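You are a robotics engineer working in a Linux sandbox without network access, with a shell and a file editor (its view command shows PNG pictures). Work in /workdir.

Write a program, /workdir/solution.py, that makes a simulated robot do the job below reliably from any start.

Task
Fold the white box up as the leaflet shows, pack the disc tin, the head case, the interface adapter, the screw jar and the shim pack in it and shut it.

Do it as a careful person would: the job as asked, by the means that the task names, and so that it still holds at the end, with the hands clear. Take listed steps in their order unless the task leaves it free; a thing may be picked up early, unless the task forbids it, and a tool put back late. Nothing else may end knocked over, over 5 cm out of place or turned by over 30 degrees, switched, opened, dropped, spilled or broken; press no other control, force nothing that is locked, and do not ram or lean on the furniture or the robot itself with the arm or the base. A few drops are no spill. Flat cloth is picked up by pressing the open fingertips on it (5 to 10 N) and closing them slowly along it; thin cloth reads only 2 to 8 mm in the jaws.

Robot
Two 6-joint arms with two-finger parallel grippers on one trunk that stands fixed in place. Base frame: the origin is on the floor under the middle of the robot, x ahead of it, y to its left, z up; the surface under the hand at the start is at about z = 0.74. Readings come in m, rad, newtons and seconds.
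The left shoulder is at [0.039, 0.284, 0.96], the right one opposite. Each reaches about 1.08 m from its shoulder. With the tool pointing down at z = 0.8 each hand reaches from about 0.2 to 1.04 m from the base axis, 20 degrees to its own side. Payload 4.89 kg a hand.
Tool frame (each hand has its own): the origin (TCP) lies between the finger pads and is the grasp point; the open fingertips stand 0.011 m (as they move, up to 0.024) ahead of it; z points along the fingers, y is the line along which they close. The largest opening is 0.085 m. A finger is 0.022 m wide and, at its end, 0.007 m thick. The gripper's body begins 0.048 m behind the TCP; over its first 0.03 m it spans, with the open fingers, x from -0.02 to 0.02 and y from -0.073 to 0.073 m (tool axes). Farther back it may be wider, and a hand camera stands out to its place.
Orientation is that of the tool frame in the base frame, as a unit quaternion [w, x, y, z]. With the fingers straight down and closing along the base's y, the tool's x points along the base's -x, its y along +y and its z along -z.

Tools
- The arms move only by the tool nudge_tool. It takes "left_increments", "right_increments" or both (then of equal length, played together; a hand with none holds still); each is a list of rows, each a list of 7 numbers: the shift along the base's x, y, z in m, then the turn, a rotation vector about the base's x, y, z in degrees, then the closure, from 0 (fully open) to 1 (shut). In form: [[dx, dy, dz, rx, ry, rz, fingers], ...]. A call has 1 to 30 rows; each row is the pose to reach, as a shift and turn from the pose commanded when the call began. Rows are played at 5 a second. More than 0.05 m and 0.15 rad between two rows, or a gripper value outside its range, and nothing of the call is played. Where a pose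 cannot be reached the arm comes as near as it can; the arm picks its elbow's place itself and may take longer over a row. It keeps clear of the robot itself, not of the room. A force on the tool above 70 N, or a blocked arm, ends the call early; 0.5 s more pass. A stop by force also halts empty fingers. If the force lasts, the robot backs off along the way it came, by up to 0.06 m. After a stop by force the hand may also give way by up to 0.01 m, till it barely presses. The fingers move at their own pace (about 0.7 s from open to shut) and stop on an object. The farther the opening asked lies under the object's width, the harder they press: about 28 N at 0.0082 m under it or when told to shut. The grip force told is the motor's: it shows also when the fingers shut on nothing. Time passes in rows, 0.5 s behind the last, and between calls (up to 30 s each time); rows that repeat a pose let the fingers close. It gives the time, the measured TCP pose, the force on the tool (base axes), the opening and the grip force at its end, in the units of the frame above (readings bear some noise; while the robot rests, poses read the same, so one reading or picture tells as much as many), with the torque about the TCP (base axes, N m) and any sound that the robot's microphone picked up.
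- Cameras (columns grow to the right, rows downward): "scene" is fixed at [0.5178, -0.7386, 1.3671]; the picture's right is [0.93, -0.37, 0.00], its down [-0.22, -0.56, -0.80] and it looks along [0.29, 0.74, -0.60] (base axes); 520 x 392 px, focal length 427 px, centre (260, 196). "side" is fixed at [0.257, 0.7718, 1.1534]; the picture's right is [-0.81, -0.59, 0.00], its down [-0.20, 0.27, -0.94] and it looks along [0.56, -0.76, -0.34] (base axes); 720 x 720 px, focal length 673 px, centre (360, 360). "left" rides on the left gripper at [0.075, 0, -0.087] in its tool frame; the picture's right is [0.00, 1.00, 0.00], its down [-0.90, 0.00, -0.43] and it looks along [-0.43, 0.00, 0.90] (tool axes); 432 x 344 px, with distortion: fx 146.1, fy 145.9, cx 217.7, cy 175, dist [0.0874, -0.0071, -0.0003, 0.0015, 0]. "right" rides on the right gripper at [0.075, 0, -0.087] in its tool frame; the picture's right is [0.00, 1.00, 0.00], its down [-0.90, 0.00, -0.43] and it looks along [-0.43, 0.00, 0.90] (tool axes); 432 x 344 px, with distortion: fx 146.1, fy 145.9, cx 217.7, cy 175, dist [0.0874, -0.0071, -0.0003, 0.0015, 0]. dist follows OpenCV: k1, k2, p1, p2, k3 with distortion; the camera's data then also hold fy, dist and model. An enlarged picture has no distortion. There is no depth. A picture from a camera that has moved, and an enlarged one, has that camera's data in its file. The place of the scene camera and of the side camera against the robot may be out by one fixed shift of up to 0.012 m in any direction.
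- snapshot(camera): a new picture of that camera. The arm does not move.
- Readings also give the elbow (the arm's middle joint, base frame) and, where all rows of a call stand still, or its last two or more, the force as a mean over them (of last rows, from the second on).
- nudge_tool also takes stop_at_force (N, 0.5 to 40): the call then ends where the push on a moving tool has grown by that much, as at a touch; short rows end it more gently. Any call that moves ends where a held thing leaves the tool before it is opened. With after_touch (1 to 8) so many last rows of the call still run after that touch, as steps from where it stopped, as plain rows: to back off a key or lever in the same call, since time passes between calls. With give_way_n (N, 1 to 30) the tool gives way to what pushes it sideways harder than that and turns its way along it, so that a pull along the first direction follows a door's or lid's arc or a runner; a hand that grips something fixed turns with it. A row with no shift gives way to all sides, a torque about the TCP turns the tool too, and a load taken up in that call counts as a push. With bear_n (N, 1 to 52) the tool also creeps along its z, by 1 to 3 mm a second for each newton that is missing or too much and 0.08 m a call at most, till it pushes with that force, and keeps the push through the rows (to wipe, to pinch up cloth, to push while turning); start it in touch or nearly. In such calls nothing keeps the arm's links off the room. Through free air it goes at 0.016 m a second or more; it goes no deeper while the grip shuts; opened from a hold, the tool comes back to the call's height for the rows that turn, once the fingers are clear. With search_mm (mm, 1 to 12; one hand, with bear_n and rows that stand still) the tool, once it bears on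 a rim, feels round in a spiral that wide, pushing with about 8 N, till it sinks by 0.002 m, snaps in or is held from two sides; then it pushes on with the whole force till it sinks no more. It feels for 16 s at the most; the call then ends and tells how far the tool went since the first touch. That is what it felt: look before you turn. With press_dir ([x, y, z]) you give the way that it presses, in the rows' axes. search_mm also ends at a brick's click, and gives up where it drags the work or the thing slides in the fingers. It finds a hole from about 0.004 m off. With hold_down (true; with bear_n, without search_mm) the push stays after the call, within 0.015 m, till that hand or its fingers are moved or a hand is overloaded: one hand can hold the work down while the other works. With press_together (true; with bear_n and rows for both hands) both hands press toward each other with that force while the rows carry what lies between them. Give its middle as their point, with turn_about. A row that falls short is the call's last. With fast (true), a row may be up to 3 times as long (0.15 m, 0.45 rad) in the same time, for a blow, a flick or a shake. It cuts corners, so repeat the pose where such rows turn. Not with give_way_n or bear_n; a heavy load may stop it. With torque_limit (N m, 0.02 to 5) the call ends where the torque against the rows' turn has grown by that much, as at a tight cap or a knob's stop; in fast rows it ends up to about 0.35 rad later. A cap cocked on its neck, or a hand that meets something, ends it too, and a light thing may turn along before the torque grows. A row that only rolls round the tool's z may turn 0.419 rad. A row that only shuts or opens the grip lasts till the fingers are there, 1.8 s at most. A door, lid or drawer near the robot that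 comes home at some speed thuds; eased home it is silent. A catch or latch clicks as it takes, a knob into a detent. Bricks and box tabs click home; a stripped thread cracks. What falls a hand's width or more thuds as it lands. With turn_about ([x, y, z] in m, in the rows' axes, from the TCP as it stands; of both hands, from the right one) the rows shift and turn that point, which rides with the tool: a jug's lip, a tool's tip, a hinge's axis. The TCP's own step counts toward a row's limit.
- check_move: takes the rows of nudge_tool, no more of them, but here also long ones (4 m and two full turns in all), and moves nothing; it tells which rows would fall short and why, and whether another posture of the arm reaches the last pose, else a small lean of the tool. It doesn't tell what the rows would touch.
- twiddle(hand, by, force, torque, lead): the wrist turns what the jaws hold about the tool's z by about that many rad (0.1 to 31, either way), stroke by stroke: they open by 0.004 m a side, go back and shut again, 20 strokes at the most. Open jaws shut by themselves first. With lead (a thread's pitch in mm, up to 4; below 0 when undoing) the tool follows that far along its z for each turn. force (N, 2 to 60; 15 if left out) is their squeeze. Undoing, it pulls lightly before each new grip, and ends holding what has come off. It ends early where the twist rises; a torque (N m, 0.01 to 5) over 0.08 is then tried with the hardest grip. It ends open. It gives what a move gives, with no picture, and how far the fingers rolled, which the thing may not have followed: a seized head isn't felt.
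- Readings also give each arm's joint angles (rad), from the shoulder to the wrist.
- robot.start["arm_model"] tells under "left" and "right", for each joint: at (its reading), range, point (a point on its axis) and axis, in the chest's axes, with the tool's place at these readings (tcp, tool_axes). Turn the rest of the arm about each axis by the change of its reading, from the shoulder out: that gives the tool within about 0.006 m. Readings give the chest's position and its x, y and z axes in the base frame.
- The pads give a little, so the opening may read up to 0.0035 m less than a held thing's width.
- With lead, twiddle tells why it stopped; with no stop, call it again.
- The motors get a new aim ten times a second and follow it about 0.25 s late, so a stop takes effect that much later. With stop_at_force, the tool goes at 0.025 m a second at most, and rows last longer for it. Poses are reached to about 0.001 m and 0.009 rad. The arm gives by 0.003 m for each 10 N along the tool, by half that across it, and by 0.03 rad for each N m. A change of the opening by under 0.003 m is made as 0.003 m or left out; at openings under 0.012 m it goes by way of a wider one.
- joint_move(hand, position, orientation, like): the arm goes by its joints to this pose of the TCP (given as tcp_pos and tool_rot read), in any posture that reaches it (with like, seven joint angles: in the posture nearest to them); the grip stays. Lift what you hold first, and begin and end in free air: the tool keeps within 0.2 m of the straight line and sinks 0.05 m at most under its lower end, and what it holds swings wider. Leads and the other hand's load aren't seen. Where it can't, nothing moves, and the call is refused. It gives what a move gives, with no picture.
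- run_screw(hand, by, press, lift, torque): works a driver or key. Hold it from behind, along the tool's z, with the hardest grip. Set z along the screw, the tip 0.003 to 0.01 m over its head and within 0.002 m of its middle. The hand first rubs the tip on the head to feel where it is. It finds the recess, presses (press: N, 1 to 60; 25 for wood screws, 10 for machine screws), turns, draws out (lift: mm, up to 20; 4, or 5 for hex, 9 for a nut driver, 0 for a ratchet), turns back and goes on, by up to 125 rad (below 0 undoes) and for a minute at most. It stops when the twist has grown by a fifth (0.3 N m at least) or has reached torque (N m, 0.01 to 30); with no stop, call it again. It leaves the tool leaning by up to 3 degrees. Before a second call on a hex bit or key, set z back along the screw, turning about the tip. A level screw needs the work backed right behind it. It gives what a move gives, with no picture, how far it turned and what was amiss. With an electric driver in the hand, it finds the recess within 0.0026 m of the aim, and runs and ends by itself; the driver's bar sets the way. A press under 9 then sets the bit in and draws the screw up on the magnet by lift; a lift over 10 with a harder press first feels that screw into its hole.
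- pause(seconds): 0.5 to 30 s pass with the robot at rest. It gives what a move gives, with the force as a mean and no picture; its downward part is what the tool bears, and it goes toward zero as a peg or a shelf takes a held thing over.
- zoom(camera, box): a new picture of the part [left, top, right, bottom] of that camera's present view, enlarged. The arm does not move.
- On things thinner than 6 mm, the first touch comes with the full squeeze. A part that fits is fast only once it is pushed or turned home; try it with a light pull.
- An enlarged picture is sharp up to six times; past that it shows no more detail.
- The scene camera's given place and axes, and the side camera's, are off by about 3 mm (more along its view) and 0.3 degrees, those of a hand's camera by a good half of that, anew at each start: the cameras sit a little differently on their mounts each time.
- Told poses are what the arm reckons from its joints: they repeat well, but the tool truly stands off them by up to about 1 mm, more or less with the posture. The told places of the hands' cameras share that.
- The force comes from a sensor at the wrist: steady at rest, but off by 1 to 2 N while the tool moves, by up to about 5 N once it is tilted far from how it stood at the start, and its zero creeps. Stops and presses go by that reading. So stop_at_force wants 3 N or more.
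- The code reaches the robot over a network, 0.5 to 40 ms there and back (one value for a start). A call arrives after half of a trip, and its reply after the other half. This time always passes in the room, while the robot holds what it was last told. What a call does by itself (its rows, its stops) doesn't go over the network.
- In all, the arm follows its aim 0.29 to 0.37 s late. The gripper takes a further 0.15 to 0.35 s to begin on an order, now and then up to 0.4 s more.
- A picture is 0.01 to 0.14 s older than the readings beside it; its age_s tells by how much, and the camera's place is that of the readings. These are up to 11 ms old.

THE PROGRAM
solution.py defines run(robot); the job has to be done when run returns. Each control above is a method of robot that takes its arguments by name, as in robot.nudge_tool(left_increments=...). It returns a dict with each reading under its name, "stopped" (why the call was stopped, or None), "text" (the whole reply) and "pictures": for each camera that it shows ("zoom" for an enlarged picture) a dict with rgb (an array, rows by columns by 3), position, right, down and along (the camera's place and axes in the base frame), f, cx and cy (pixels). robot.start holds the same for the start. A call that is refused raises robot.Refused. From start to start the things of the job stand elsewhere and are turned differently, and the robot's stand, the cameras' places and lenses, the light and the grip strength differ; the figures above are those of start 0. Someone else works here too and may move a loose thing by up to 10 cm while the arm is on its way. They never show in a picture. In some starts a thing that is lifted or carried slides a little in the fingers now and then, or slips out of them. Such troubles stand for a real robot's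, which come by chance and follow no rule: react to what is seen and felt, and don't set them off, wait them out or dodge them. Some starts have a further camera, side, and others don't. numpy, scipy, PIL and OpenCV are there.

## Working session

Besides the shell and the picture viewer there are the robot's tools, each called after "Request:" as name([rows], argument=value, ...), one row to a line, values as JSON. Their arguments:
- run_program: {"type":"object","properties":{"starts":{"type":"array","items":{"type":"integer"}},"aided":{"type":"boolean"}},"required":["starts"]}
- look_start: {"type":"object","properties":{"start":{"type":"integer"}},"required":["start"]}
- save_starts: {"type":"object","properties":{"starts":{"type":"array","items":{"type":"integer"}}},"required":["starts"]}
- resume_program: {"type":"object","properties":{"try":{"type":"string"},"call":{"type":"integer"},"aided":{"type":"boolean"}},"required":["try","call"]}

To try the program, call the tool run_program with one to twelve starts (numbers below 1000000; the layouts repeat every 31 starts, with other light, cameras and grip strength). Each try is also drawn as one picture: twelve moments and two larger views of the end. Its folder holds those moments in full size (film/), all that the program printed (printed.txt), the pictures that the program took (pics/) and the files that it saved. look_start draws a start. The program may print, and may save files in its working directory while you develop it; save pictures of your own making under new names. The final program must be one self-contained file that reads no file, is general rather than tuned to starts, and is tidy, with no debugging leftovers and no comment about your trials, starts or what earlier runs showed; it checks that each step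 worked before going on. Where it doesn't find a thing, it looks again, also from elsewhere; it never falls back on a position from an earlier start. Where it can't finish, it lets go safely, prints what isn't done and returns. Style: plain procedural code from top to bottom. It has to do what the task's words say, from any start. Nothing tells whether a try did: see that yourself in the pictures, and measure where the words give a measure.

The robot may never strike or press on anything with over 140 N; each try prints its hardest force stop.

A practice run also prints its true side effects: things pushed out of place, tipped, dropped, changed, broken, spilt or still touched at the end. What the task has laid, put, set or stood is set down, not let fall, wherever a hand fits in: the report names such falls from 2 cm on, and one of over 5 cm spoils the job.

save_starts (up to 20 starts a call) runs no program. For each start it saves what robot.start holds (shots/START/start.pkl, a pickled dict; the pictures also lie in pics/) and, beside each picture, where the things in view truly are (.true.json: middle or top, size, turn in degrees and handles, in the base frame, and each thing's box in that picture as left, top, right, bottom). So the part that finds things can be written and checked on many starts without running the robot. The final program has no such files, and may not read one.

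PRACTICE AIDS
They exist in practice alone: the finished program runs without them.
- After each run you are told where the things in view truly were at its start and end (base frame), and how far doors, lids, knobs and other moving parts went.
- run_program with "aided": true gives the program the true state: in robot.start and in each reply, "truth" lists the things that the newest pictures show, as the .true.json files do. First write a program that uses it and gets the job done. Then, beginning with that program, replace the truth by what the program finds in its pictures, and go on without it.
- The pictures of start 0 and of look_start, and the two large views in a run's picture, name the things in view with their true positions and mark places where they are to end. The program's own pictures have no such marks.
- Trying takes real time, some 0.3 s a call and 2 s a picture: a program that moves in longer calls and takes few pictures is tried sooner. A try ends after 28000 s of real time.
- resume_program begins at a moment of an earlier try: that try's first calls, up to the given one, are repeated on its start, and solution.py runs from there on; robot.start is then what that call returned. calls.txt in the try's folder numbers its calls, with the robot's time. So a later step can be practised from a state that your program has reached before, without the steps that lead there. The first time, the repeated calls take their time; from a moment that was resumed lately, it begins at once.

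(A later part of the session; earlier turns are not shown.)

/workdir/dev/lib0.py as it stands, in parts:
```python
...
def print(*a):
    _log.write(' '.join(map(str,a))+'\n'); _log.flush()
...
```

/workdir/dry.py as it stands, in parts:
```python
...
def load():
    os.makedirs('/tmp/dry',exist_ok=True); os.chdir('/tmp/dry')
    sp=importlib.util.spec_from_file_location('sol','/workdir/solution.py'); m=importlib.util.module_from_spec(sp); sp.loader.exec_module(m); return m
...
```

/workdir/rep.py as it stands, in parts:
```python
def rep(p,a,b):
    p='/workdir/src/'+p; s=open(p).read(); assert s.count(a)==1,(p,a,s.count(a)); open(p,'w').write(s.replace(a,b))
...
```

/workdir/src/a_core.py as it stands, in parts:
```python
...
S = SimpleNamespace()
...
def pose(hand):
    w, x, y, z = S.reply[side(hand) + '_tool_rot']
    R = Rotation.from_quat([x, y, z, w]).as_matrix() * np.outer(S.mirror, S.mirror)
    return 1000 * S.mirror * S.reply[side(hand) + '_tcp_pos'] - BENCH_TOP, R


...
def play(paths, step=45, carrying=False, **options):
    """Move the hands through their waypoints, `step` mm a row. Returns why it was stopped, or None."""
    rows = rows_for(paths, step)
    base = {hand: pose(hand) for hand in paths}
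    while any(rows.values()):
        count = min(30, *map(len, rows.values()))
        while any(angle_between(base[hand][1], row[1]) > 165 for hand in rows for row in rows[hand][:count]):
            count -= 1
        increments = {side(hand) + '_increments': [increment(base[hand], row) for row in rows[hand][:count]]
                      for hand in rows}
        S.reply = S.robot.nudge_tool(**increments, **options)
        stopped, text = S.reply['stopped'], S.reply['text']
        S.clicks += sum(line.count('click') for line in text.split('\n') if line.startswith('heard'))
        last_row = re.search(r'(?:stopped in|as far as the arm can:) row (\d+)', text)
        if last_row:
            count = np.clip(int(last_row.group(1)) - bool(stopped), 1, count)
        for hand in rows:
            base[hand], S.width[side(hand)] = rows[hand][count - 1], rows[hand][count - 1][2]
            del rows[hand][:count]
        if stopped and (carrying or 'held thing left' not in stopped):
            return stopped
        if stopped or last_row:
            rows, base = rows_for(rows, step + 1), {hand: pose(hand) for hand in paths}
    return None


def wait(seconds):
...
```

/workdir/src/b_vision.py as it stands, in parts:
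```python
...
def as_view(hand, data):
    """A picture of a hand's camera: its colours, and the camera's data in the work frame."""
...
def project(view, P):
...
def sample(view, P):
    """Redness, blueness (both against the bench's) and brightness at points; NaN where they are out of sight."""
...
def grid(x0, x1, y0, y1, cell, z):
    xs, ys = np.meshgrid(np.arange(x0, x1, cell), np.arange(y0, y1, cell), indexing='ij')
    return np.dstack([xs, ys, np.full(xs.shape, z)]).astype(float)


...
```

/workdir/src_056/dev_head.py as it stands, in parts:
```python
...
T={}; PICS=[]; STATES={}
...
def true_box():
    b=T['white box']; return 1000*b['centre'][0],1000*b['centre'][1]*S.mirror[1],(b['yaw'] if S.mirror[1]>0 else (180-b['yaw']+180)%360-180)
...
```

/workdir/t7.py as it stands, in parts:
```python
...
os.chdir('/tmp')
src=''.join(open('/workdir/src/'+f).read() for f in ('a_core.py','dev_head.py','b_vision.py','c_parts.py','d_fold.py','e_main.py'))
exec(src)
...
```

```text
truly, at the start (base frame, m): white box middle [0.806, -0.135, 0.741], turned 19.0 degrees; disc tin middle [0.856, 0.188, 0.748], turned 14.0 degrees; white box inside top [0.805, -0.133, 0.743], turned 19.0 degrees; head case middle [0.861, 0.297, 0.749], turned 61.0 degrees; interface adapter middle [0.643, -0.375, 0.748], turned 125.0 degrees; screw jar middle [0.64, -0.307, 0.75], turned -81.0 degrees; shim pack middle [0.865, -0.379, 0.748], turned 164.0 degrees; white box left front ear middle [0.735, -0.268, 0.741], turned to -0.0 degrees (shut 90.0, open 0.0); white box left side middle [0.701, -0.171, 0.741], turned to 0.0 degrees (shut 90.0, open 0.0); white box inner wall middle [0.857, -0.282, 0.741], turned to 0.0 degrees (shut 90.0, open 0.0); white box wall top middle [0.848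, -0.256, 0.741], turned to -0.0 degrees (shut 90.0, open 0.0); white box front wall middle [0.839, -0.23, 0.741], turned to -0.0 degrees (shut 90.0, open 0.0); white box left back ear middle [0.669, -0.077, 0.741], turned to 0.0 degrees (shut 90.0, open 0.0)
truly, at the end (base frame, m): white box middle [0.664, -0.005, 0.741], turned 0.0 degrees; disc tin middle [0.629, -0.029, 0.751], turned 122.0 degrees; white box inside top [0.664, -0.003, 0.743], turned 0.0 degrees; head case middle [0.704, -0.038, 0.752], turned 180.0 degrees; interface adapter middle [0.712, 0.016, 0.751], turned -90.0 degrees; screw jar middle [0.618, 0.018, 0.753], turned -9.0 degrees; shim pack middle [0.665, 0.02, 0.751], turned -90.0 degrees; white box wall top middle [0.664, -0.078, 0.789], turned to 91.4 degrees (shut 90.0, open 0.0); white box left front ear middle [0.607, -0.078, 0.766], turned to 89.6 degrees (shut 90.0, open 0.0); white box front wall middle [0.664, -0.081, 0.766], turned to 89.4 degrees (shut 90.0, open 0.0); white box left back ear middle [0.605, 0.066, 0.766], turned to 96.1 degrees (shut 90.0, open 0.0); white box inner wall middle [0.664, -0.074, 0.766], turned to 87.7 degrees (shut 90.0, open 0.0); white box back wall middle [0.664, 0.072, 0.766], turned to 90.7 degrees (shut 90.0, open 0.0); white box lid flap middle [0.664, -0.068, 0.763], turned to 97.1 degrees (shut 90.0, open 0.0); white box right front ear middle [0.722, -0.078, 0.766], turned to 89.6 degrees (shut 90.0, open 0.0); white box right back ear middle [0.724, 0.065, 0.766], turned to 97.3 degrees (shut 90.0, open 0.0)
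truly, parts that move: white box left front ear turns from 90 (shut) to 0 (open) degrees: -0 at the start, -4.9 to 147.9 on the way, 89.6 at the end; white box left side turns from 90 (shut) to 0 (open) degrees: 0 at the start, 0 to 136.9 on the way, 89.9 at the end; white box inner wall turns from 90 (shut) to 0 (open) degrees: 0 at the start, 0 to 107.1 on the way, 87.7 at the end; white box wall top turns from 90 (shut) to 0 (open) degrees: -0 at the start, -0 to 121.8 on the way, 91.4 at the end; white box front wall turns from 90 (shut) to 0 (open) degrees: -0 at the start, -0 to 90 on the way, 89.4 at the end; white box left back ear turns from 90 (shut) to 0 (open) degrees: 0 at the start, -4.9 to 164.4 on the way, 96.1 at the end; white box lid flap turns from 90 (shut) to 0 (open) degrees: 0 at the start, -0.1 to 164 on the way, 97.1 at the end; white box right lid wing turns from 90 (shut) to 0 (open) degrees: 0 at the start, -1.3 to 90.9 on the way, 87.8 at the end
Stopped: the lid did not stay shut. Not done: shut the box.

start 4628: the program ran to its end; ended at 800 s after 490 calls; force stops 0; side effects: none; picture: runs/059_start4628/film.png
truly, at the start (base frame, m): white box middle [0.828, -0.143, 0.741], turned 21.0 degrees; disc tin middle [0.738, 0.206, 0.748], turned -88.0 degrees; white box inside top [0.828, -0.141, 0.743], turned 21.0 degrees; head case middle [1.009, 0.105, 0.749], turned 102.0 degrees; interface adapter middle [0.754, -0.36, 0.748], turned 81.0 degrees; screw jar middle [0.748, -0.448, 0.75], turned -124.0 degrees; shim pack middle [0.647, -0.387, 0.748], turned -179.0 degrees; white box lid flap middle [0.724, 0.125, 0.741], turned to 0.0 degrees (shut 90.0, open 0.0); white box left lid wing middle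 [0.662, 0.006, 0.741], turned to 0.0 degrees (shut 90.0, open 0.0); white box lid middle [0.757, 0.04, 0.741], turned to 0.0 degrees (shut 90.0, open 0.0); white box left front ear middle [0.763, -0.278, 0.741], turned to -0.0 degrees (shut 90.0, open 0.0); white box left back ear middle [0.689, -0.09, 0.741], turned to 0.0 degrees (shut 90.0, open 0.0); white box right lid wing middle [0.849, 0.079, 0.741], turned to 0.0 degrees (shut 90.0, open 0.0); white box back wall middle [0.792, -0.049, 0.741], turned to -0.0 degrees (shut 90.0, open 0.0); white box left side middle [0.725, -0.183, 0.741], turned to 0.0 degrees (shut 90.0, open 0.0); white box inner wall middle [0.885, -0.287, 0.741], turned to 0.0 degrees (shut 90.0, open 0.0)
truly, at the end (base frame, m): white box middle [0.698, -0.006, 0.741], turned -1.0 degrees; disc tin middle [0.663, -0.031, 0.751], turned 22.0 degrees; white box inside top [0.698, -0.005, 0.743], turned -1.0 degrees; head case middle [0.736, -0.04, 0.752], turned 178.0 degrees; interface adapter middle [0.746, 0.018, 0.751], turned 90.0 degrees; screw jar middle [0.652, 0.019, 0.753], turned -31.0 degrees; shim pack middle [0.698, 0.018, 0.751], turned -90.0 degrees; white box left front ear middle [0.64, -0.079, 0.766], turned to 89.6 degrees (shut 90.0, open 0.0); white box wall top middle [0.697, -0.08, 0.789], turned to 91.7 degrees (shut 90.0, open 0.0); white box front wall middle [0.697, -0.083, 0.766], turned to 89.4 degrees (shut 90.0, open 0.0); white box left back ear middle [0.639, 0.064, 0.765], turned to 96.6 degrees (shut 90.0, open 0.0); white box inner wall middle [0.697, -0.076, 0.766], turned to 87.4 degrees (shut 90.0, open 0.0); white box lid flap middle [0.697, -0.07, 0.764], turned to 96.6 degrees (shut 90.0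, open 0.0); white box back wall middle [0.699, 0.07, 0.766], turned to 90.7 degrees (shut 90.0, open 0.0); white box right front ear middle [0.755, -0.08, 0.766], turned to 89.6 degrees (shut 90.0, open 0.0)
truly, parts that move: white box lid flap turns from 90 (shut) to 0 (open) degrees: 0 at the start, -0.2 to 163.2 on the way, 96.6 at the end; white box left lid wing turns from 90 (shut) to 0 (open) degrees: 0 at the start, -7.8 to 93.7 on the way, 87.8 at the end; white box lid turns from 90 (shut) to 0 (open) degrees: 0 at the start, -1.5 to 91.9 on the way, 91.9 at the end; white box left front ear turns from 90 (shut) to 0 (open) degrees: -0 at the start, -3.4 to 148.2 on the way, 89.6 at the end; white box left back ear turns from 90 (shut) to 0 (open) degrees: 0 at the start, -3.4 to 165.6 on the way, 96.6 at the end; white box right lid wing turns from 90 (shut) to 0 (open) degrees: 0 at the start, -1.3 to 91.8 on the way, 87.8 at the end; white box back wall turns from 90 (shut) to 0 (open) degrees: -0 at the start, -1 to 90.7 on the way, 90.7 at the end; white box left side turns from 90 (shut) to 0 (open) degrees: 0 at the start, 0 to 136.1 on the way, 89.9 at the end

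start 4849: the program ran to its end; ended at 748 s after 441 calls; force stops 0; side effects: none; picture: runs/059_start4849/film.png
truly, at the start (base frame, m): white box middle [0.798, 0.004, 0.741], turned -13.0 degrees; disc tin middle [0.863, 0.392, 0.748], turned -70.0 degrees; white box inside top [0.799, 0.006, 0.743], turned -13.0 degrees; head case middle [0.676, 0.203, 0.749], turned -146.0 degrees; interface adapter middle [0.808, -0.273, 0.748], turned 32.0 degrees; screw jar middle [0.74, -0.213, 0.75], turned -174.0 degrees; shim pack middle [0.86, -0.347, 0.748], turned -61.0 degrees; white box left lid wing middle [0.744, 0.22, 0.741], turned to 0.0 degrees (shut 90.0, open 0.0); white box left back ear middle [0.712, 0.126, 0.741], turned to 0.0 degrees (shut 90.0, open 0.0); white box inner wall middle [0.765, -0.147, 0.741], turned to 0.0 degrees (shut 90.0, open 0.0); white box lid flap middle [0.861, 0.284, 0.741], turned to 0.0 degrees (shut 90.0, open 0.0); white box wall top middle [0.771, -0.121, 0.741], turned to -0.0 degrees (shut 90.0, open 0.0); white box lid middle [0.841, 0.196, 0.741], turned to 0.0 degrees (shut 90.0, open 0.0); white box front wall middle [0.777, -0.094, 0.741], turned to -0.0 degrees (shut 90.0, open 0.0); white box left front ear middle [0.668, -0.072, 0.741], turned to -0.0 degrees (shut 90.0, open 0.0); white box back wall middle [0.82, 0.102, 0.741], turned to -0.0 degrees (shut 90.0, open 0.0)
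truly, at the end (base frame, m): white box middle [0.753, -0.008, 0.741], turned 0.0 degrees; disc tin middle [0.719, -0.03, 0.751], turned 21.0 degrees; white box inside top [0.753, -0.006, 0.743], turned 0.0 degrees; head case middle [0.792, -0.041, 0.752], turned -1.0 degrees; interface adapter middle [0.802, 0.017, 0.751], turned 89.0 degrees; screw jar middle [0.708, 0.016, 0.753], turned -106.0 degrees; shim pack middle [0.755, 0.017, 0.751], turned 90.0 degrees; white box left front ear middle [0.695, -0.081, 0.766], turned to 89.6 degrees (shut 90.0, open 0.0); white box wall top middle [0.753, -0.081, 0.79], turned to 90.2 degrees (shut 90.0, open 0.0); white box left back ear middle [0.694, 0.063, 0.766], turned to 95.9 degrees (shut 90.0, open 0.0); white box front wall middle [0.753, -0.085, 0.766], turned to 89.4 degrees (shut 90.0, open 0.0); white box inner wall middle [0.753, -0.078, 0.766], turned to 89.0 degrees (shut 90.0, open 0.0); white box lid flap middle [0.753, -0.072, 0.765], turned to 96.8 degrees (shut 90.0, open 0.0); white box back wall middle [0.754, 0.069, 0.766], turned to 90.7 degrees (shut 90.0, open 0.0)
truly, parts that move: white box left lid wing turns from 90 (shut) to 0 (open) degrees: 0 at the start, -7.4 to 94 on the way, 87.8 at the end; white box left back ear turns from 90 (shut) to 0 (open) degrees: 0 at the start, -7 to 164.1 on the way, 95.9 at the end; white box inner wall turns from 90 (shut) to 0 (open) degrees: 0 at the start, 0 to 108.8 on the way, 89 at the end; white box lid flap turns from 90 (shut) to 0 (open) degrees: 0 at the start, 0 to 163.5 on the way, 96.8 at the end; white box wall top turns from 90 (shut) to 0 (open) degrees: -0 at the start, -0 to 125.6 on the way, 90.2 at the end; white box lid turns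 from 90 (shut) to 0 (open) degrees: 0 at the start, -1.3 to 91.4 on the way, 91.4 at the end; white box front wall turns from 90 (shut) to 0 (open) degrees: -0 at the start, -0 to 89.9 on the way, 89.4 at the end; white box left front ear turns from 90 (shut) to 0 (open) degrees: -0 at the start, -7 to 148.3 on the way, 89.6 at the end

start 5073: the program ran to its end; ended at 694 s after 408 calls; force stops 0; side effects: none; picture: runs/059_start5073/film.png
truly, at the start (base frame, m): white box middle [0.759, 0.078, 0.741], turned 23.0 degrees; disc tin middle [0.89, 0.359, 0.748], turned 118.0 degrees; white box inside top [0.758, 0.079, 0.743], turned 23.0 degrees; head case middle [0.805, 0.461, 0.749], turned 161.0 degrees; interface adapter middle [0.694, -0.16, 0.748], turned -63.0 degrees; screw jar middle [0.914, -0.22, 0.75], turned 142.0 degrees; shim pack middle [0.931, -0.07, 0.748], turned -177.0 degrees; white box lid middle [0.682, 0.258, 0.741], turned to -0.0 degrees (shut 90.0, open 0.0); white box lid flap middle [0.646, 0.342, 0.741], turned to 0.0 degrees (shut 90.0, open 0.0); white box left lid wing middle [0.588, 0.221, 0.741], turned to 0.0 degrees (shut 90.0, open 0.0); white box right lid wing middle [0.773, 0.3, 0.741], turned to 0.0 degrees (shut 90.0, open 0.0); white box back wall middle [0.719, 0.17, 0.741], turned to -0.0 degrees (shut 90.0, open 0.0); white box left front ear middle [0.698, -0.06, 0.741], turned to -0.0 degrees (shut 90.0, open 0.0); white box left back ear middle [0.618, 0.126, 0.741], turned to 0.0 degrees (shut 90.0, open 0.0); white box right back ear middle [0.821, 0.213, 0.741], turned to 0.0 degrees (shut 90.0, open 0.0); white box left side middle [0.657, 0.034, 0.741], turned to 0.0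 degrees (shut 90.0, open 0.0)
truly, at the end (base frame, m): white box middle [0.643, -0.002, 0.741], turned 0.0 degrees; disc tin middle [0.609, -0.027, 0.751], turned -151.0 degrees; white box inside top [0.643, 0.0, 0.743], turned 0.0 degrees; head case middle [0.76, -0.004, 0.749], turned -179.0 degrees; interface adapter middle [0.691, 0.024, 0.751], turned 90.0 degrees; screw jar middle [0.598, 0.022, 0.753], turned -140.0 degrees; shim pack middle [0.645, 0.023, 0.751], turned -90.0 degrees; white box lid middle [0.643, 0.091, 0.849], turned to 49.9 degrees (shut 90.0, open 0.0); white box left lid wing middle [0.547, 0.078, 0.85], turned to 40.4 degrees (shut 90.0, open 0.0); white box lid flap middle [0.643, 0.058, 0.913], turned to 97.4 degrees (shut 90.0, open 0.0); white box wall top middle [0.643, -0.076, 0.79], turned to 90.1 degrees (shut 90.0, open 0.0); white box right lid wing middle [0.739, 0.079, 0.85], turned to 39.0 degrees (shut 90.0, open 0.0); white box left front ear middle [0.586, -0.076, 0.766], turned to 89.6 degrees (shut 90.0, open 0.0); white box back wall middle [0.643, 0.09, 0.76], turned to 51.3 degrees (shut 90.0, open 0.0); white box front wall middle [0.643, -0.079, 0.766], turned to 89.4 degrees (shut 90.0, open 0.0); white box left back ear middle [0.583, 0.068, 0.766], turned to 95.7 degrees (shut 90.0, open 0.0)
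truly, parts that move: white box lid turns from 90 (shut) to 0 (open) degrees: -0 at the start, -1.4 to 84.5 on the way, 49.9 at the end; white box lid flap turns from 90 (shut) to 0 (open) degrees: 0 at the start, 0 to 163.4 on the way, 97.4 at the end; white box left lid wing turns from 90 (shut) to 0 (open) degrees: 0 at the start, -8 to 74.1 on the way, 40.4 at the end; white box right lid wing turns from 90 (shut) to 0 (open) degrees: 0 at the start, -1.3 to 71.4 on the way, 39 at the end; white box back wall turns from 90 (shut) to 0 (open) degrees: -0 at the start, -1 to 90.7 on the way, 51.3 at the end; white box left front ear turns from 90 (shut) to 0 (open) degrees: -0 at the start, -4.6 to 146.3 on the way, 89.6 at the end; white box left back ear turns from 90 (shut) to 0 (open) degrees: 0 at the start, -4.6 to 164.8 on the way, 95.7 at the end; white box right back ear turns from 90 (shut) to 0 (open) degrees: 0 at the start, -3.7 to 165.6 on the way, 94.5 at the end
Stopped: the head case cannot be reached. Not done: pack the head case, shut the box.

start 5294: the program ran to its end; ended at 775 s after 440 calls; force stops 0; side effects: none; picture: runs/059_start5294/film.png
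truly, at the start (base frame, m): white box middle [0.775, -0.029, 0.741], turned -30.0 degrees; disc tin middle [0.917, 0.335, 0.748], turned 20.0 degrees; white box inside top [0.776, -0.028, 0.743], turned -30.0 degrees; head case middle [0.782, 0.332, 0.749], turned -139.0 degrees; interface adapter middle [0.968, -0.374, 0.748], turned -120.0 degrees; screw jar middle [0.71, -0.417, 0.75], turned 123.0 degrees; shim pack middle [1.024, -0.173, 0.748], turned 96.0 degrees; white box inner wall middle [0.698, -0.164, 0.741], turned to 0.0 degrees (shut 90.0, open 0.0); white box wall top middle [0.711, -0.14, 0.741], turned to -0.0 degrees (shut 90.0, open 0.0); white box left front ear middle [0.628, -0.063, 0.741], turned to -0.0 degrees (shut 90.0, open 0.0); white box left lid wing middle [0.787, 0.194, 0.741], turned to 0.0 degrees (shut 90.0, open 0.0); white box front wall middle [0.725, -0.117, 0.741], turned to -0.0 degrees (shut 90.0, open 0.0); white box left back ear middle [0.729, 0.113, 0.741], turned to 0.0 degrees (shut 90.0, open 0.0); white box left side middle [0.679, 0.026, 0.741], turned to 0.0 degrees (shut 90.0, open 0.0); white box right front ear middle [0.82, -0.173, 0.741], turned to -0.0 degrees (shut 90.0, open 0.0); white box lid middle [0.873, 0.141, 0.741], turned to 0.0 degrees (shut 90.0, open 0.0)
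truly, at the end (base frame, m): white box middle [0.7, -0.008, 0.741], turned 1.0 degrees; disc tin middle [0.666, -0.03, 0.751], turned 116.0 degrees; white box inside top [0.7, -0.006, 0.743], turned 1.0 degrees; head case middle [0.739, -0.041, 0.752], turned -1.0 degrees; interface adapter middle [0.747, 0.013, 0.751], turned -89.0 degrees; screw jar middle [0.654, 0.017, 0.753], turned -147.0 degrees; shim pack middle [0.701, 0.017, 0.751], turned 91.0 degrees; white box left front ear middle [0.643, -0.082, 0.766], turned to 89.6 degrees (shut 90.0, open 0.0); white box wall top middle [0.7, -0.081, 0.79], turned to 90.3 degrees (shut 90.0, open 0.0); white box front wall middle [0.7, -0.084, 0.766], turned to 89.4 degrees (shut 90.0, open 0.0); white box left back ear middle [0.639, 0.062, 0.766], turned to 95.9 degrees (shut 90.0, open 0.0); white box inner wall middle [0.7, -0.077, 0.766], turned to 88.8 degrees (shut 90.0, open 0.0); white box lid flap middle [0.7, -0.071, 0.763], turned to 96.5 degrees (shut 90.0, open 0.0); white box back wall middle [0.699, 0.069, 0.766], turned to 90.7 degrees (shut 90.0, open 0.0); white box right front ear middle [0.758, -0.081, 0.766], turned to 89.6 degrees (shut 90.0, open 0.0)
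truly, parts that move: white box inner wall turns from 90 (shut) to 0 (open) degrees: 0 at the start, -0.3 to 108.1 on the way, 88.8 at the end; white box wall top turns from 90 (shut) to 0 (open) degrees: -0 at the start, -0 to 124.6 on the way, 90.3 at the end; white box left front ear turns from 90 (shut) to 0 (open) degrees: -0 at the start, -5.1 to 147.9 on the way, 89.6 at the end; white box left lid wing turns from 90 (shut) to 0 (open) degrees: 0 at the start, -7.9 to 94.3 on the way, 87.8 at the end; white box front wall turns from 90 (shut) to 0 (open) degrees: -0 at the start, -0 to 90.5 on the way, 89.4 at the end; white box left back ear turns from 90 (shut) to 0 (open) degrees: 0 at the start, -5.1 to 164 on the way, 95.9 at the end; white box left side turns from 90 (shut) to 0 (open) degrees: 0 at the start, 0 to 137 on the way, 89.8 at the end; white box right front ear turns from 90 (shut) to 0 (open) degrees: -0 at the start, -7.2 to 146.1 on the way, 89.6 at the end

start 5494: the program did not end by itself; ended at 18055 s after 12510 calls; force stops 0; side effects: none; picture: runs/059_start5494/film.png
truly, at the start (base frame, m): white box middle [0.761, -0.034, 0.741], turned -18.0 degrees; disc tin middle [0.665, 0.295, 0.748], turned -49.0 degrees; white box inside top [0.761, -0.033, 0.743], turned -18.0 degrees; head case middle [0.779, 0.381, 0.749], turned -67.0 degrees; interface adapter middle [1.087, -0.282, 0.748], turned 140.0 degrees; screw jar middle [0.975, -0.293, 0.75], turned -61.0 degrees; shim pack middle [0.744, -0.317, 0.748], turned -111.0 degrees; white box left lid wing middle [0.726, 0.186, 0.741], turned to 0.0 degrees (shut 90.0, open 0.0); white box left back ear middle [0.686, 0.095, 0.741], turned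 to 0.0 degrees (shut 90.0, open 0.0); white box lid middle [0.821, 0.153, 0.741], turned to 0.0 degrees (shut 90.0, open 0.0); white box lid flap middle [0.848, 0.239, 0.741], turned to 0.0 degrees (shut 90.0, open 0.0); white box back wall middle [0.791, 0.062, 0.741], turned to -0.0 degrees (shut 90.0, open 0.0); white box inner wall middle [0.713, -0.182, 0.741], turned to 0.0 degrees (shut 90.0, open 0.0); white box left front ear middle [0.624, -0.098, 0.741], turned to -0.0 degrees (shut 90.0, open 0.0); white box left side middle [0.655, 0.0, 0.741], turned to 0.0 degrees (shut 90.0, open 0.0); white box wall top middle [0.722, -0.156, 0.741], turned to -0.0 degrees (shut 90.0, open 0.0)
truly, at the end (base frame, m): white box middle [0.639, -0.001, 0.741], turned -1.0 degrees; disc tin middle [0.689, 0.396, 0.748], turned -38.0 degrees; white box inside top [0.639, 0.001, 0.743], turned -1.0 degrees; head case middle [0.779, 0.381, 0.749], turned -67.0 degrees; interface adapter middle [1.089, -0.283, 0.748], turned 141.0 degrees; screw jar middle [0.593, 0.026, 0.753], turned 19.0 degrees; shim pack middle [0.641, 0.024, 0.751], turned -91.0 degrees; white box lid middle [0.641, 0.091, 0.849], turned to 49.9 degrees (shut 90.0, open 0.0); white box left lid wing middle [0.545, 0.081, 0.85], turned to 40.7 degrees (shut 90.0, open 0.0); white box lid flap middle [0.64, 0.058, 0.913], turned to 98.5 degrees (shut 90.0, open 0.0); leaflet middle [1.096, 0.058, 0.873], turned -88.0 degrees; white box right lid wing middle [0.737, 0.077, 0.85], turned to 38.7 degrees (shut 90.0, open 0.0); white box back wall middle [0.641, 0.09, 0.76], turned to 51.6 degrees (shut 90.0, open 0.0); white box left back ear middle [0.581, 0.071, 0.766], turned to 95.4 degrees (shut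 90.0, open 0.0); white box right back ear middle [0.7, 0.069, 0.766], turned to 94.3 degrees (shut 90.0, open 0.0)
truly, parts that move: white box left lid wing turns from 90 (shut) to 0 (open) degrees: 0 at the start, -7.2 to 74.4 on the way, 40.7 at the end; white box left back ear turns from 90 (shut) to 0 (open) degrees: 0 at the start, -5.2 to 164.2 on the way, 95.4 at the end; white box lid turns from 90 (shut) to 0 (open) degrees: 0 at the start, -1.4 to 84.1 on the way, 49.9 at the end; white box lid flap turns from 90 (shut) to 0 (open) degrees: 0 at the start, 0 to 165.4 on the way, 98.5 at the end; white box back wall turns from 90 (shut) to 0 (open) degrees: -0 at the start, -0.9 to 90.7 on the way, 51.6 at the end; white box inner wall turns from 90 (shut) to 0 (open) degrees: 0 at the start, 0 to 107.4 on the way, 89 at the end; white box left front ear turns from 90 (shut) to 0 (open) degrees: -0 at the start, -5.2 to 147.9 on the way, 89.6 at the end; white box left side turns from 90 (shut) to 0 (open) degrees: 0 at the start, 0 to 137 on the way, 89.2 at the end
```

```bash
cd /workdir; grep -v "^   found" runs/059_start5494/log.txt | cut -c1-260 | awk 'NR>1' | grep -n -m1 -B12 -A6 "reach" ; wc -l runs/059_start5494/log.txt; tail -n 3 runs/059_start5494/log.txt | cut -c1-300; grep "found interface" runs/059_start5494/log.txt | tail -3; sed -n '345,360p' runs/059_start5494/calls.txt | tr '\n' ';'; ls -la runs/059_start5494 | head -12
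```

```text
78-[280] gripped screw jar F[ 333 -285   31] F[-2  2  0] w31.6 g38 [639  -1  -1] t0 BaWa 51?,LeLiWi 41,Li 50,LiFl 99,RiLiWi 39
79-  # 284 ["stopped in row 6 (right hand): the force on the tool changed by as much as was asked; the commanded pose now lies on the row's line, as far along as the tool got"]
80-[284] lowered 4.2 F[-47  19  35] F[1 1 0] w31.6 g38 [639  -1  -1] t0 BaWa 52,LeLiWi 41,Li 50,LiFl 99?,RiLiWi 39?
81-[291] relocated [640.5  -2.5  -1.1] 92 [639  -1  -1] t0 BaWa 52?,LeLiWi 41?,Li 50,LiFl 98,RiLiWi 39
82-   in box screw jar [593.1  24.4 178.9] [0.593, 0.026, 0.753] 19.0
83-[298] gripped shim pack F[ 107 -322   32] F[0 1 0] w24.0 g38 [639  -1  -1] t0 BaWa 52?,LeLiWi 41,Li 50,LiFl 98,RiLiWi 39?
84-  # 302 ["stopped in row 6 (right hand): the force on the tool changed by as much as was asked; the commanded pose now lies on the row's line, as far along as the tool got"]
85-[302] lowered 3.0 F[ 1 17 35] F[1 0 0] w24.0 g38 [639  -1  -1] t0 BaWa 52,LeLiWi 41?,Li 50,LiFl 98?,RiLiWi 39?
86-[309] relocated [640.7  -2.4  -1.1] 92 [639  -1  -1] t0 BaWa 52?,LeLiWi 41?,Li 50,LiFl 98,RiLiWi 39
87-   in box shim pack [641.2  23.1  88.9] [0.641, 0.024, 0.751] -91.0
88-[320] gripped interface adapter F[ 443 -284   31] F[-2  2  1] w52.4 g38 [639  -1  -1] t0 BaWa 52,LeLiWi 41,Li 50,LiFl 98,RiLiWi 39
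89-[320] missed interface adapter F[ 443 -284   31] F[-2  2  1] w52.4 g38 [639  -1  -1] t0 BaWa 52,LeLiWi 41,Li 50,LiFl 98,RiLiWi 39
90:  # 322 ['right hand out of reach, approached as far as the arm can: row 8 (row 8: joint 3 at its end (1 is at the shoulder); short by 0.015 m and 0.087 rad)']
91-  # 323 ['right hand out of reach, approached as far as the arm can: row 4 (row 4: joint 3 at its end (1 is at the shoulder); short by 0.008 m and 0.035 rad)']
92-  # 324 ['right hand out of reach, approached as far as the arm can: row 3 (row 3: joint 3 at its end (1 is at the shoulder); short by 0.003 m and 0.105 rad)']
93-  # 325 ['right hand out of reach, approached as far as the arm can: row 1 (row 1: joint 3 at its end (1 is at the shoulder); short by 0.003 m and 0.105 rad)']
94-  # 326 ['right hand out of reach, approached as far as the arm can: row 1 (row 1: joint 3 at its end (1 is at the shoulder); short by 0.002 m and 0.052 rad)']
95-  # 327 ['right hand out of reach, approached as far as the arm can: row 1 (row 1: joint 3 at its end (1 is at the shoulder); short by 0.003 m and 0.087 rad)']
96-  # 328 ['right hand out of reach, approached as far as the arm can: row 1 (row 1: joint 3 at its end (1 is at the shoulder); short by 0.003 m and 0.087 rad)']
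12298 runs/059_start5494/log.txt
  # 12507 ['right hand out of reach, approached as far as the arm can: row 2 (row 2: joint 3 at its end (1 is at the shoulder); short by 0.004 m and 0.105 rad)']
  # 12508 ['right hand out of reach, approached as far as the arm can: row 2 (row 2: joint 3 at its end (1 is at the shoulder); short by 0.005 m and 0.105 rad)']
  # 12509 ['right hand out of reach, approached as far as the arm can: row 2 (row 2: joint 3 at its end (1 is at the shoulder); short by 0.004 m and 0.105 rad)']
   found interface adapter [1090.6 -283.   139.9] [1.087, -0.282, 0.748] 140.0
   found interface adapter [1090.8 -285.    50.2] [1.087, -0.282, 0.748] 140.0
   found interface adapter [1090.7 -284.7   50.2] [1.087, -0.282, 0.748] 140.0
345 569.3 s nudge_tool;346 570.5 s nudge_tool;347 572.0 s nudge_tool;348 573.8 s nudge_tool;349 575.3 s nudge_tool;350 576.7 s nudge_tool;351 578.0 s nudge_tool;352 579.2 s nudge_tool;353 580.8 s nudge_tool;354 582.2 s nudge_tool;355 583.3 s nudge_tool;356 584.5 s nudge_tool;357 585.9 s nudge_tool;358 587.4 s nudge_tool;359 588.9 s nudge_tool;360 590.0 s nudge_tool;total 3576
drwxr-xr-x   4 agent agent    4096 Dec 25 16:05 .
drwxr-xr-x 120 agent agent    4096 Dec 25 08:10 ..
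-rw-r--r--   1 agent agent  318298 Jan  1  1970 calls.txt
drwxr-xr-x   2 agent agent    4096 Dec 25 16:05 film
-rw-r--r--   1 agent agent 1264567 Jan  1  1970 film.png
-rw-r--r--   1 agent agent 1973493 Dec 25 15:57 log.txt
drwxr-xr-x   2 agent agent   12288 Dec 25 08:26 pics
-rw-r--r--   1 agent agent       0 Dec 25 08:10 printed.txt
-rw-r--r--   1 agent agent   70882 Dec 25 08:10 solution.py
```

```bash
cd /workdir && echo 3998; grep -n -A14 -m1 "borne" runs/059_start3998/log.txt | cut -c1-170; echo 4407; grep -A14 "borne" runs/059_start4407/log.txt | cut -c1-170; echo 5073; tail -n 14 runs/059_start5073/log.txt | cut -c1-190
```

```text
3998
171:[527] borne B[  0 -39  71] F[-1  0  4] w0.0 g12 [648 -11  -2] t0 BaWa 89?,LeLiWi 88,Li 92,LiFl 98,RiLiWi 88
172-[534] relocated [646.6  -9.8  -3.3] 170 [648 -11  -2] t0 BaWa 91,LeLiWi 88,Li 92,LiFl 98,RiLiWi 88?
173-   brown? (-86.5, -62, 49.5) [-0.29, -0.28, -0.27]
174-[539] lag -54 [648 -11  -2] t0 BaWa 91?,LeLiWi 88,Li 92,LiFl 98,RiLiWi 88?
175-[542] push B[-1 94 97] F[-1  0 -1] w0.0 g12 [648  -9  -3] t0 BaWa 91,LeLiWi 88?,Li 92,LiFl 98,RiLiWi 88?
176-[543] push B[ 0 91 98] F[-1  0 -1] w0.0 g12 [648  -9  -3] t0 BaWa 91,LeLiWi 88?,Li 92?,LiFl 98,RiLiWi 88?
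177-[544] push B[ 0 86 97] F[-1  0 -1] w0.0 g12 [648  -9  -3] t0 BaWa 91,LeLiWi 88?,Li 92?,LiFl 98,RiLiWi 88?
178-[545] push B[ 0 81 98] F[-1  0 -1] w0.0 g12 [648  -9  -3] t0 BaWa 91,LeLiWi 88?,Li 92,LiFl 98,RiLiWi 88?
179-[546] push B[ 0 73 96] F[-1  0 -1] w0.0 g12 [648  -9  -3] t0 BaWa 91,LeLiWi 88?,Li 92,LiFl 98,RiLiWi 88?
180-[547] push B[ 1 66 94] F[-1  0 -1] w0.0 g12 [648  -9  -3] t0 BaWa 91,LeLiWi 88?,Li 92,LiFl 98,RiLiWi 88?
181-[548] push B[ 0 60 90] F[-1  0 -1] w0.0 g12 [648  -9  -3] t0 BaWa 91,LeLiWi 88?,Li 92,LiFl 98,RiLiWi 88?
182-[549] push B[ 0 55 89] F[-1  1  0] w0.0 g12 [648  -9  -3] t0 BaWa 90,LeLiWi 88?,Li 92,LiFl 98,RiLiWi 88?
183-[552] flap above B[  0 -31 117] F[-1  0  0] w0.0 g12 [648  -9  -3] t0 BaWa 90?,LeLiWi 88,Li 92,LiFl 98,RiLiWi 88
184-[553] flap in F[ -1 -89  77] F[1 0 1] w0.0 g18 [648  -9  -3] t0 BaWa 90?,LeLiWi 88,Li 92,LiFl 98,RiLiWi 88
185-[554] flap down F[ -1 -90  77] F[2 0 0] w0.0 g18 B[  0 -35 106] F[-1 -1  0] w0.0 g12 [648  -9  -3] t0 BaWa 90?,LeLiWi 88,Li 92,LiFl 98,RiLiWi 88
4407
[421] borne B[  0 -39  72] F[0 0 5] w0.0 g30 [643  -5   0] t0 BaWa 89?,LeLiWi 88,Li 92,LiFl 97,RiLiWi 88
[428] relocated [642.3  -5.5   0.2] 175 [643  -5   0] t0 BaWa 91,LeLiWi 88?,Li 92,LiFl 97,RiLiWi 88
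   brown? (-86.5, -62, 49.5) [0.15, 0.17, 0.23]
   brown? (86.5, -62, 49.5) [0.14, 0.15, 0.17]
   brown? (10, 84, 49.5) [-0.02, -0.01, 0.0]
  # 430 ["stopped in row 9 (left hand): the force on the tool changed by as much as was asked; the commanded pose now lies on the row's line, as far along as the tool got
[430] slid B[-85   0  26] F[-1  0  0] w85.0 g0 [664  -5   0] t0 BaWa 91?,FrWa 89,InWa 88,LeBaEa 96,LeFrEa 90,LeLiWi 88,LeSi 90,Li 92,LiFl 97,RiBaEa 97?,RiFrEa 90?,RiLiWi 
FAILED the lid did not stay shut
[443] end [664  -5   0] t0 BaWa 91,FrWa 89,InWa 88,LeBaEa 96,LeFrEa 90,LeLiWi 88?,LeSi 90?,Li 92,LiFl 97,RiBaEa 97,RiFrEa 90,RiLiWi 88,RiSi 90,WaTo 91
5073
[353] lowered 2.5 B[-36 -28  30] F[ 0 -1  0] w52.8 g37 [643  -2   0] t0 BaWa 51,LeLiWi 40?,Li 50?,LiFl 97?,RiLiWi 39?
[361] relocated [645.2  -2.9   0.2] 86 [643  -2   0] t0 BaWa 51?,LeLiWi 40?,Li 50,LiFl 97,RiLiWi 39
   in box disc tin [609.9 -27.3   0. ] [0.609, -0.027, 0.751] -151.0
   found head case [803.7 460.9 161.6] [0.805, 0.461, 0.749] 161.0
[369] gripped head case B[159 459  29] F[-1 -1  0] w48.0 g38 [643  -2   0] t0 BaWa 51,LeLiWi 40?,Li 50,LiFl 97?,RiLiWi 39
  # 371 ['stopped in row 28 (left hand): the held thing left the tool; the commanded pose is now the measured one']
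[371] lowered 68.8 B[ 64 -20  98] F[-1  0 -1] w9.2 g2 [643  -2   0] t0 BaWa 51,LeLiWi 40?,Li 50,LiFl 97,RiLiWi 39
[379] relocated [645.1  -3.2   0.2] 90 [643  -2   0] t0 BaWa 51?,LeLiWi 40?,Li 50,LiFl 97,RiLiWi 39
   in box head case None [0.76, -0.004, 0.749] -179.0
   found head case [762.9 -18.8   4.8] [0.76, -0.004, 0.749] -179.0
   found head case [760.7  -5.4 180. ] [0.76, -0.004, 0.749] -179.0
   found head case [760.8  -5.3   1.4] [0.76, -0.004, 0.749] -179.0
FAILED the head case cannot be reached
[408] end [643  -2   0] t0 BaWa 51,LeLiWi 40,Li 50,LiFl 97,RiLiWi 39
```

```bash
cd /workdir && python3 - <<'E'
from rep import *
rep('a_core.py',"""    base = {hand: pose(hand) for hand in paths}
    while any(rows.values()):
""","""    base = {hand: pose(hand) for hand in paths}
    hitches = 0
    while any(rows.values()):
""")
rep('a_core.py',"""        if stopped or last_row:
            rows, base""","""        if stopped or last_row:
            hitches += 1
            if hitches > 10:
                return 'the arm does not get there'
            rows, base""")
E
cat > t8.py <<'E'
import sys,glob,pickle,numpy as np,os
os.chdir('/tmp')
exec(''.join(open('/workdir/src/'+f).read() for f in ('a_core.py','dev_head.py','b_vision.py','c_parts.py','d_fold.py','e_main.py')))
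from PIL import Image
ims=[]
for d,n in (('059_start3998',534),('059_start4407',428)):
    P=pickle.load(open('/workdir/runs/'+d+'/pics.pkl','rb')); ST=pickle.load(open('/workdir/runs/'+d+'/states.pkl','rb'))
    Z=[e for e in P if e['k']=='zoom' and e['n'] in (n-1,n)]
    vars(S).update(ST[n]); S.reply=Z[-1]['reply']; T.update(Z[-1]['truth']); print(d,S.box,true_box(),S.mount,T['white box'])
    views=[as_view(B,e['reply']['pictures']['zoom']) for e in Z]
    G=S.origin+grid(-105,105,-95,95,0.33,49.5)@S.axes.T
    v=views[0]; px=project(v,G).astype(np.float32)-0.5
    im=cv2.remap(Z[0]['reply']['pictures']['zoom']['rgb'],px[...,0],px[...,1],cv2.INTER_LINEAR)
    v=views[1]; px=project(v,G).astype(np.float32)-0.5
    im2=cv2.remap(Z[1]['reply']['pictures']['zoom']['rgb'],px[...,0],px[...,1],cv2.INTER_LINEAR)
    im[318:]=im2[318:]
    for sx in (-1,1):
        for y in (-62,-30): cv2.circle(im,(int((y+95)/.33),int((86.5*sx+105)/.33)),2,(255,0,0),-1)
        xs=np.arange(80,94,1.)*sx
        c=np.array([sample(v,S.origin+np.array([[(x,y,49.5) for y in range(-62,-29,4)] for x in xs])@S.axes.T) for v in views])
        print(sx,np.round(np.median(np.nan_to_num(c[...,0]-c[...,1],nan=-1).max(0),1),2).tolist())
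    ims.append(im)
Image.fromarray(np.hstack(ims)).save('/workdir/m.png')
E
python3 t8.py; grep -E "relocated|brown" runs/059_start3998/log.txt | tail -12 | cut -c1-90
```

```text
059_start3998 [646.6  -9.8  -3.3] (648.0, np.float64(-11.0), -2.0) {'left': array([-0.5,  2.3,  2. , -0.9, -0.2,  0.4]), 'right': array([ 1.2, -0.6, -0.9,  0.3,  0.4, -0.2])} {'name': 'white box', 'centre': [0.648, 0.011, 0.741], 'size': [0.173, 0.153, 0.003], 'yaw': -178.0, 'tilt': 0, 'foot_top_z': [0.74, 0.743], 'n': 534}
-1 [-0.11, 0.02, 0.12, 0.18, -0.14, -0.26, -0.29, -0.29, -0.29, -0.29, -0.29, -0.29, -0.29, -0.29]
1 [-0.22, -0.22, -0.22, -0.21, -0.19, -0.13, -0.05, 0.03, 0.13, 0.13, 0.08, 0.04, 0.02, 0.02]
059_start4407 [642.3  -5.5   0.2] (643.0, np.float64(-5.0), 0.0) {'left': array([-0.5,  2.3,  0.3, -0.9, -0.2,  0.3]), 'right': array([-0.5, -1.2,  0. ,  0.3, -0.3,  1.1])} {'name': 'white box', 'centre': [0.643, -0.005, 0.741], 'size': [0.173, 0.153, 0.003], 'yaw': 0.0, 'tilt': 0, 'foot_top_z': [0.74, 0.743], 'n': 428}
-1 [-0.22, -0.2, -0.16, -0.1, 0.04, 0.16, 0.15, -0.18, -0.26, -0.28, -0.28, -0.28, -0.28, -0.28]
1 [-0.22, -0.22, -0.21, -0.2, -0.15, -0.07, 0.03, 0.11, 0.16, 0.07, 0.01, -0.0, -0.01, -0.01]
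[486] relocated [647.2  -8.1  -2.3] 87 [646  -7  -2] t0 BaWa 51?,LeLiWi 38,Li 50,LiFl 99,R
[495] relocated [647.   -8.1  -2.3] 87 [646  -7  -2] t0 BaWa 51?,LeLiWi 38,Li 50,LiFl 99,R
[534] relocated [646.6  -9.8  -3.3] 170 [648 -11  -2] t0 BaWa 91,LeLiWi 88,Li 92,LiFl 98,R
   brown? (-86.5, -62, 49.5) [-0.29, -0.28, -0.27]
[564] relocated [646.7  -8.2  -3.8] 172 [648  -9  -3] t0 BaWa 90?,LeLiWi 88,Li 92,LiFl 98,
   brown? (-86.5, -62, 49.5) [-0.29, -0.29, -0.27]
[594] relocated [646.7  -7.8  -3.8] 173 [648  -9  -3] t0 BaWa 90?,LeLiWi 88,Li 92,LiFl 98,
   brown? (-86.5, -62, 49.5) [-0.28, -0.28, -0.26]
[624] relocated [647.   -6.7  -4.1] 173 [648  -8  -3] t0 BaWa 90?,LeLiWi 88,Li 92,LiFl 98,
   brown? (-86.5, -62, 49.5) [-0.28, -0.28, -0.25]
[654] relocated [647.   -5.4  -4.6] 172 [648  -6  -4] t0 BaWa 90?,LeLiWi 88,Li 92,LiFl 98,
   brown? (-86.5, -62, 49.5) [-0.29, -0.29, -0.27]
```

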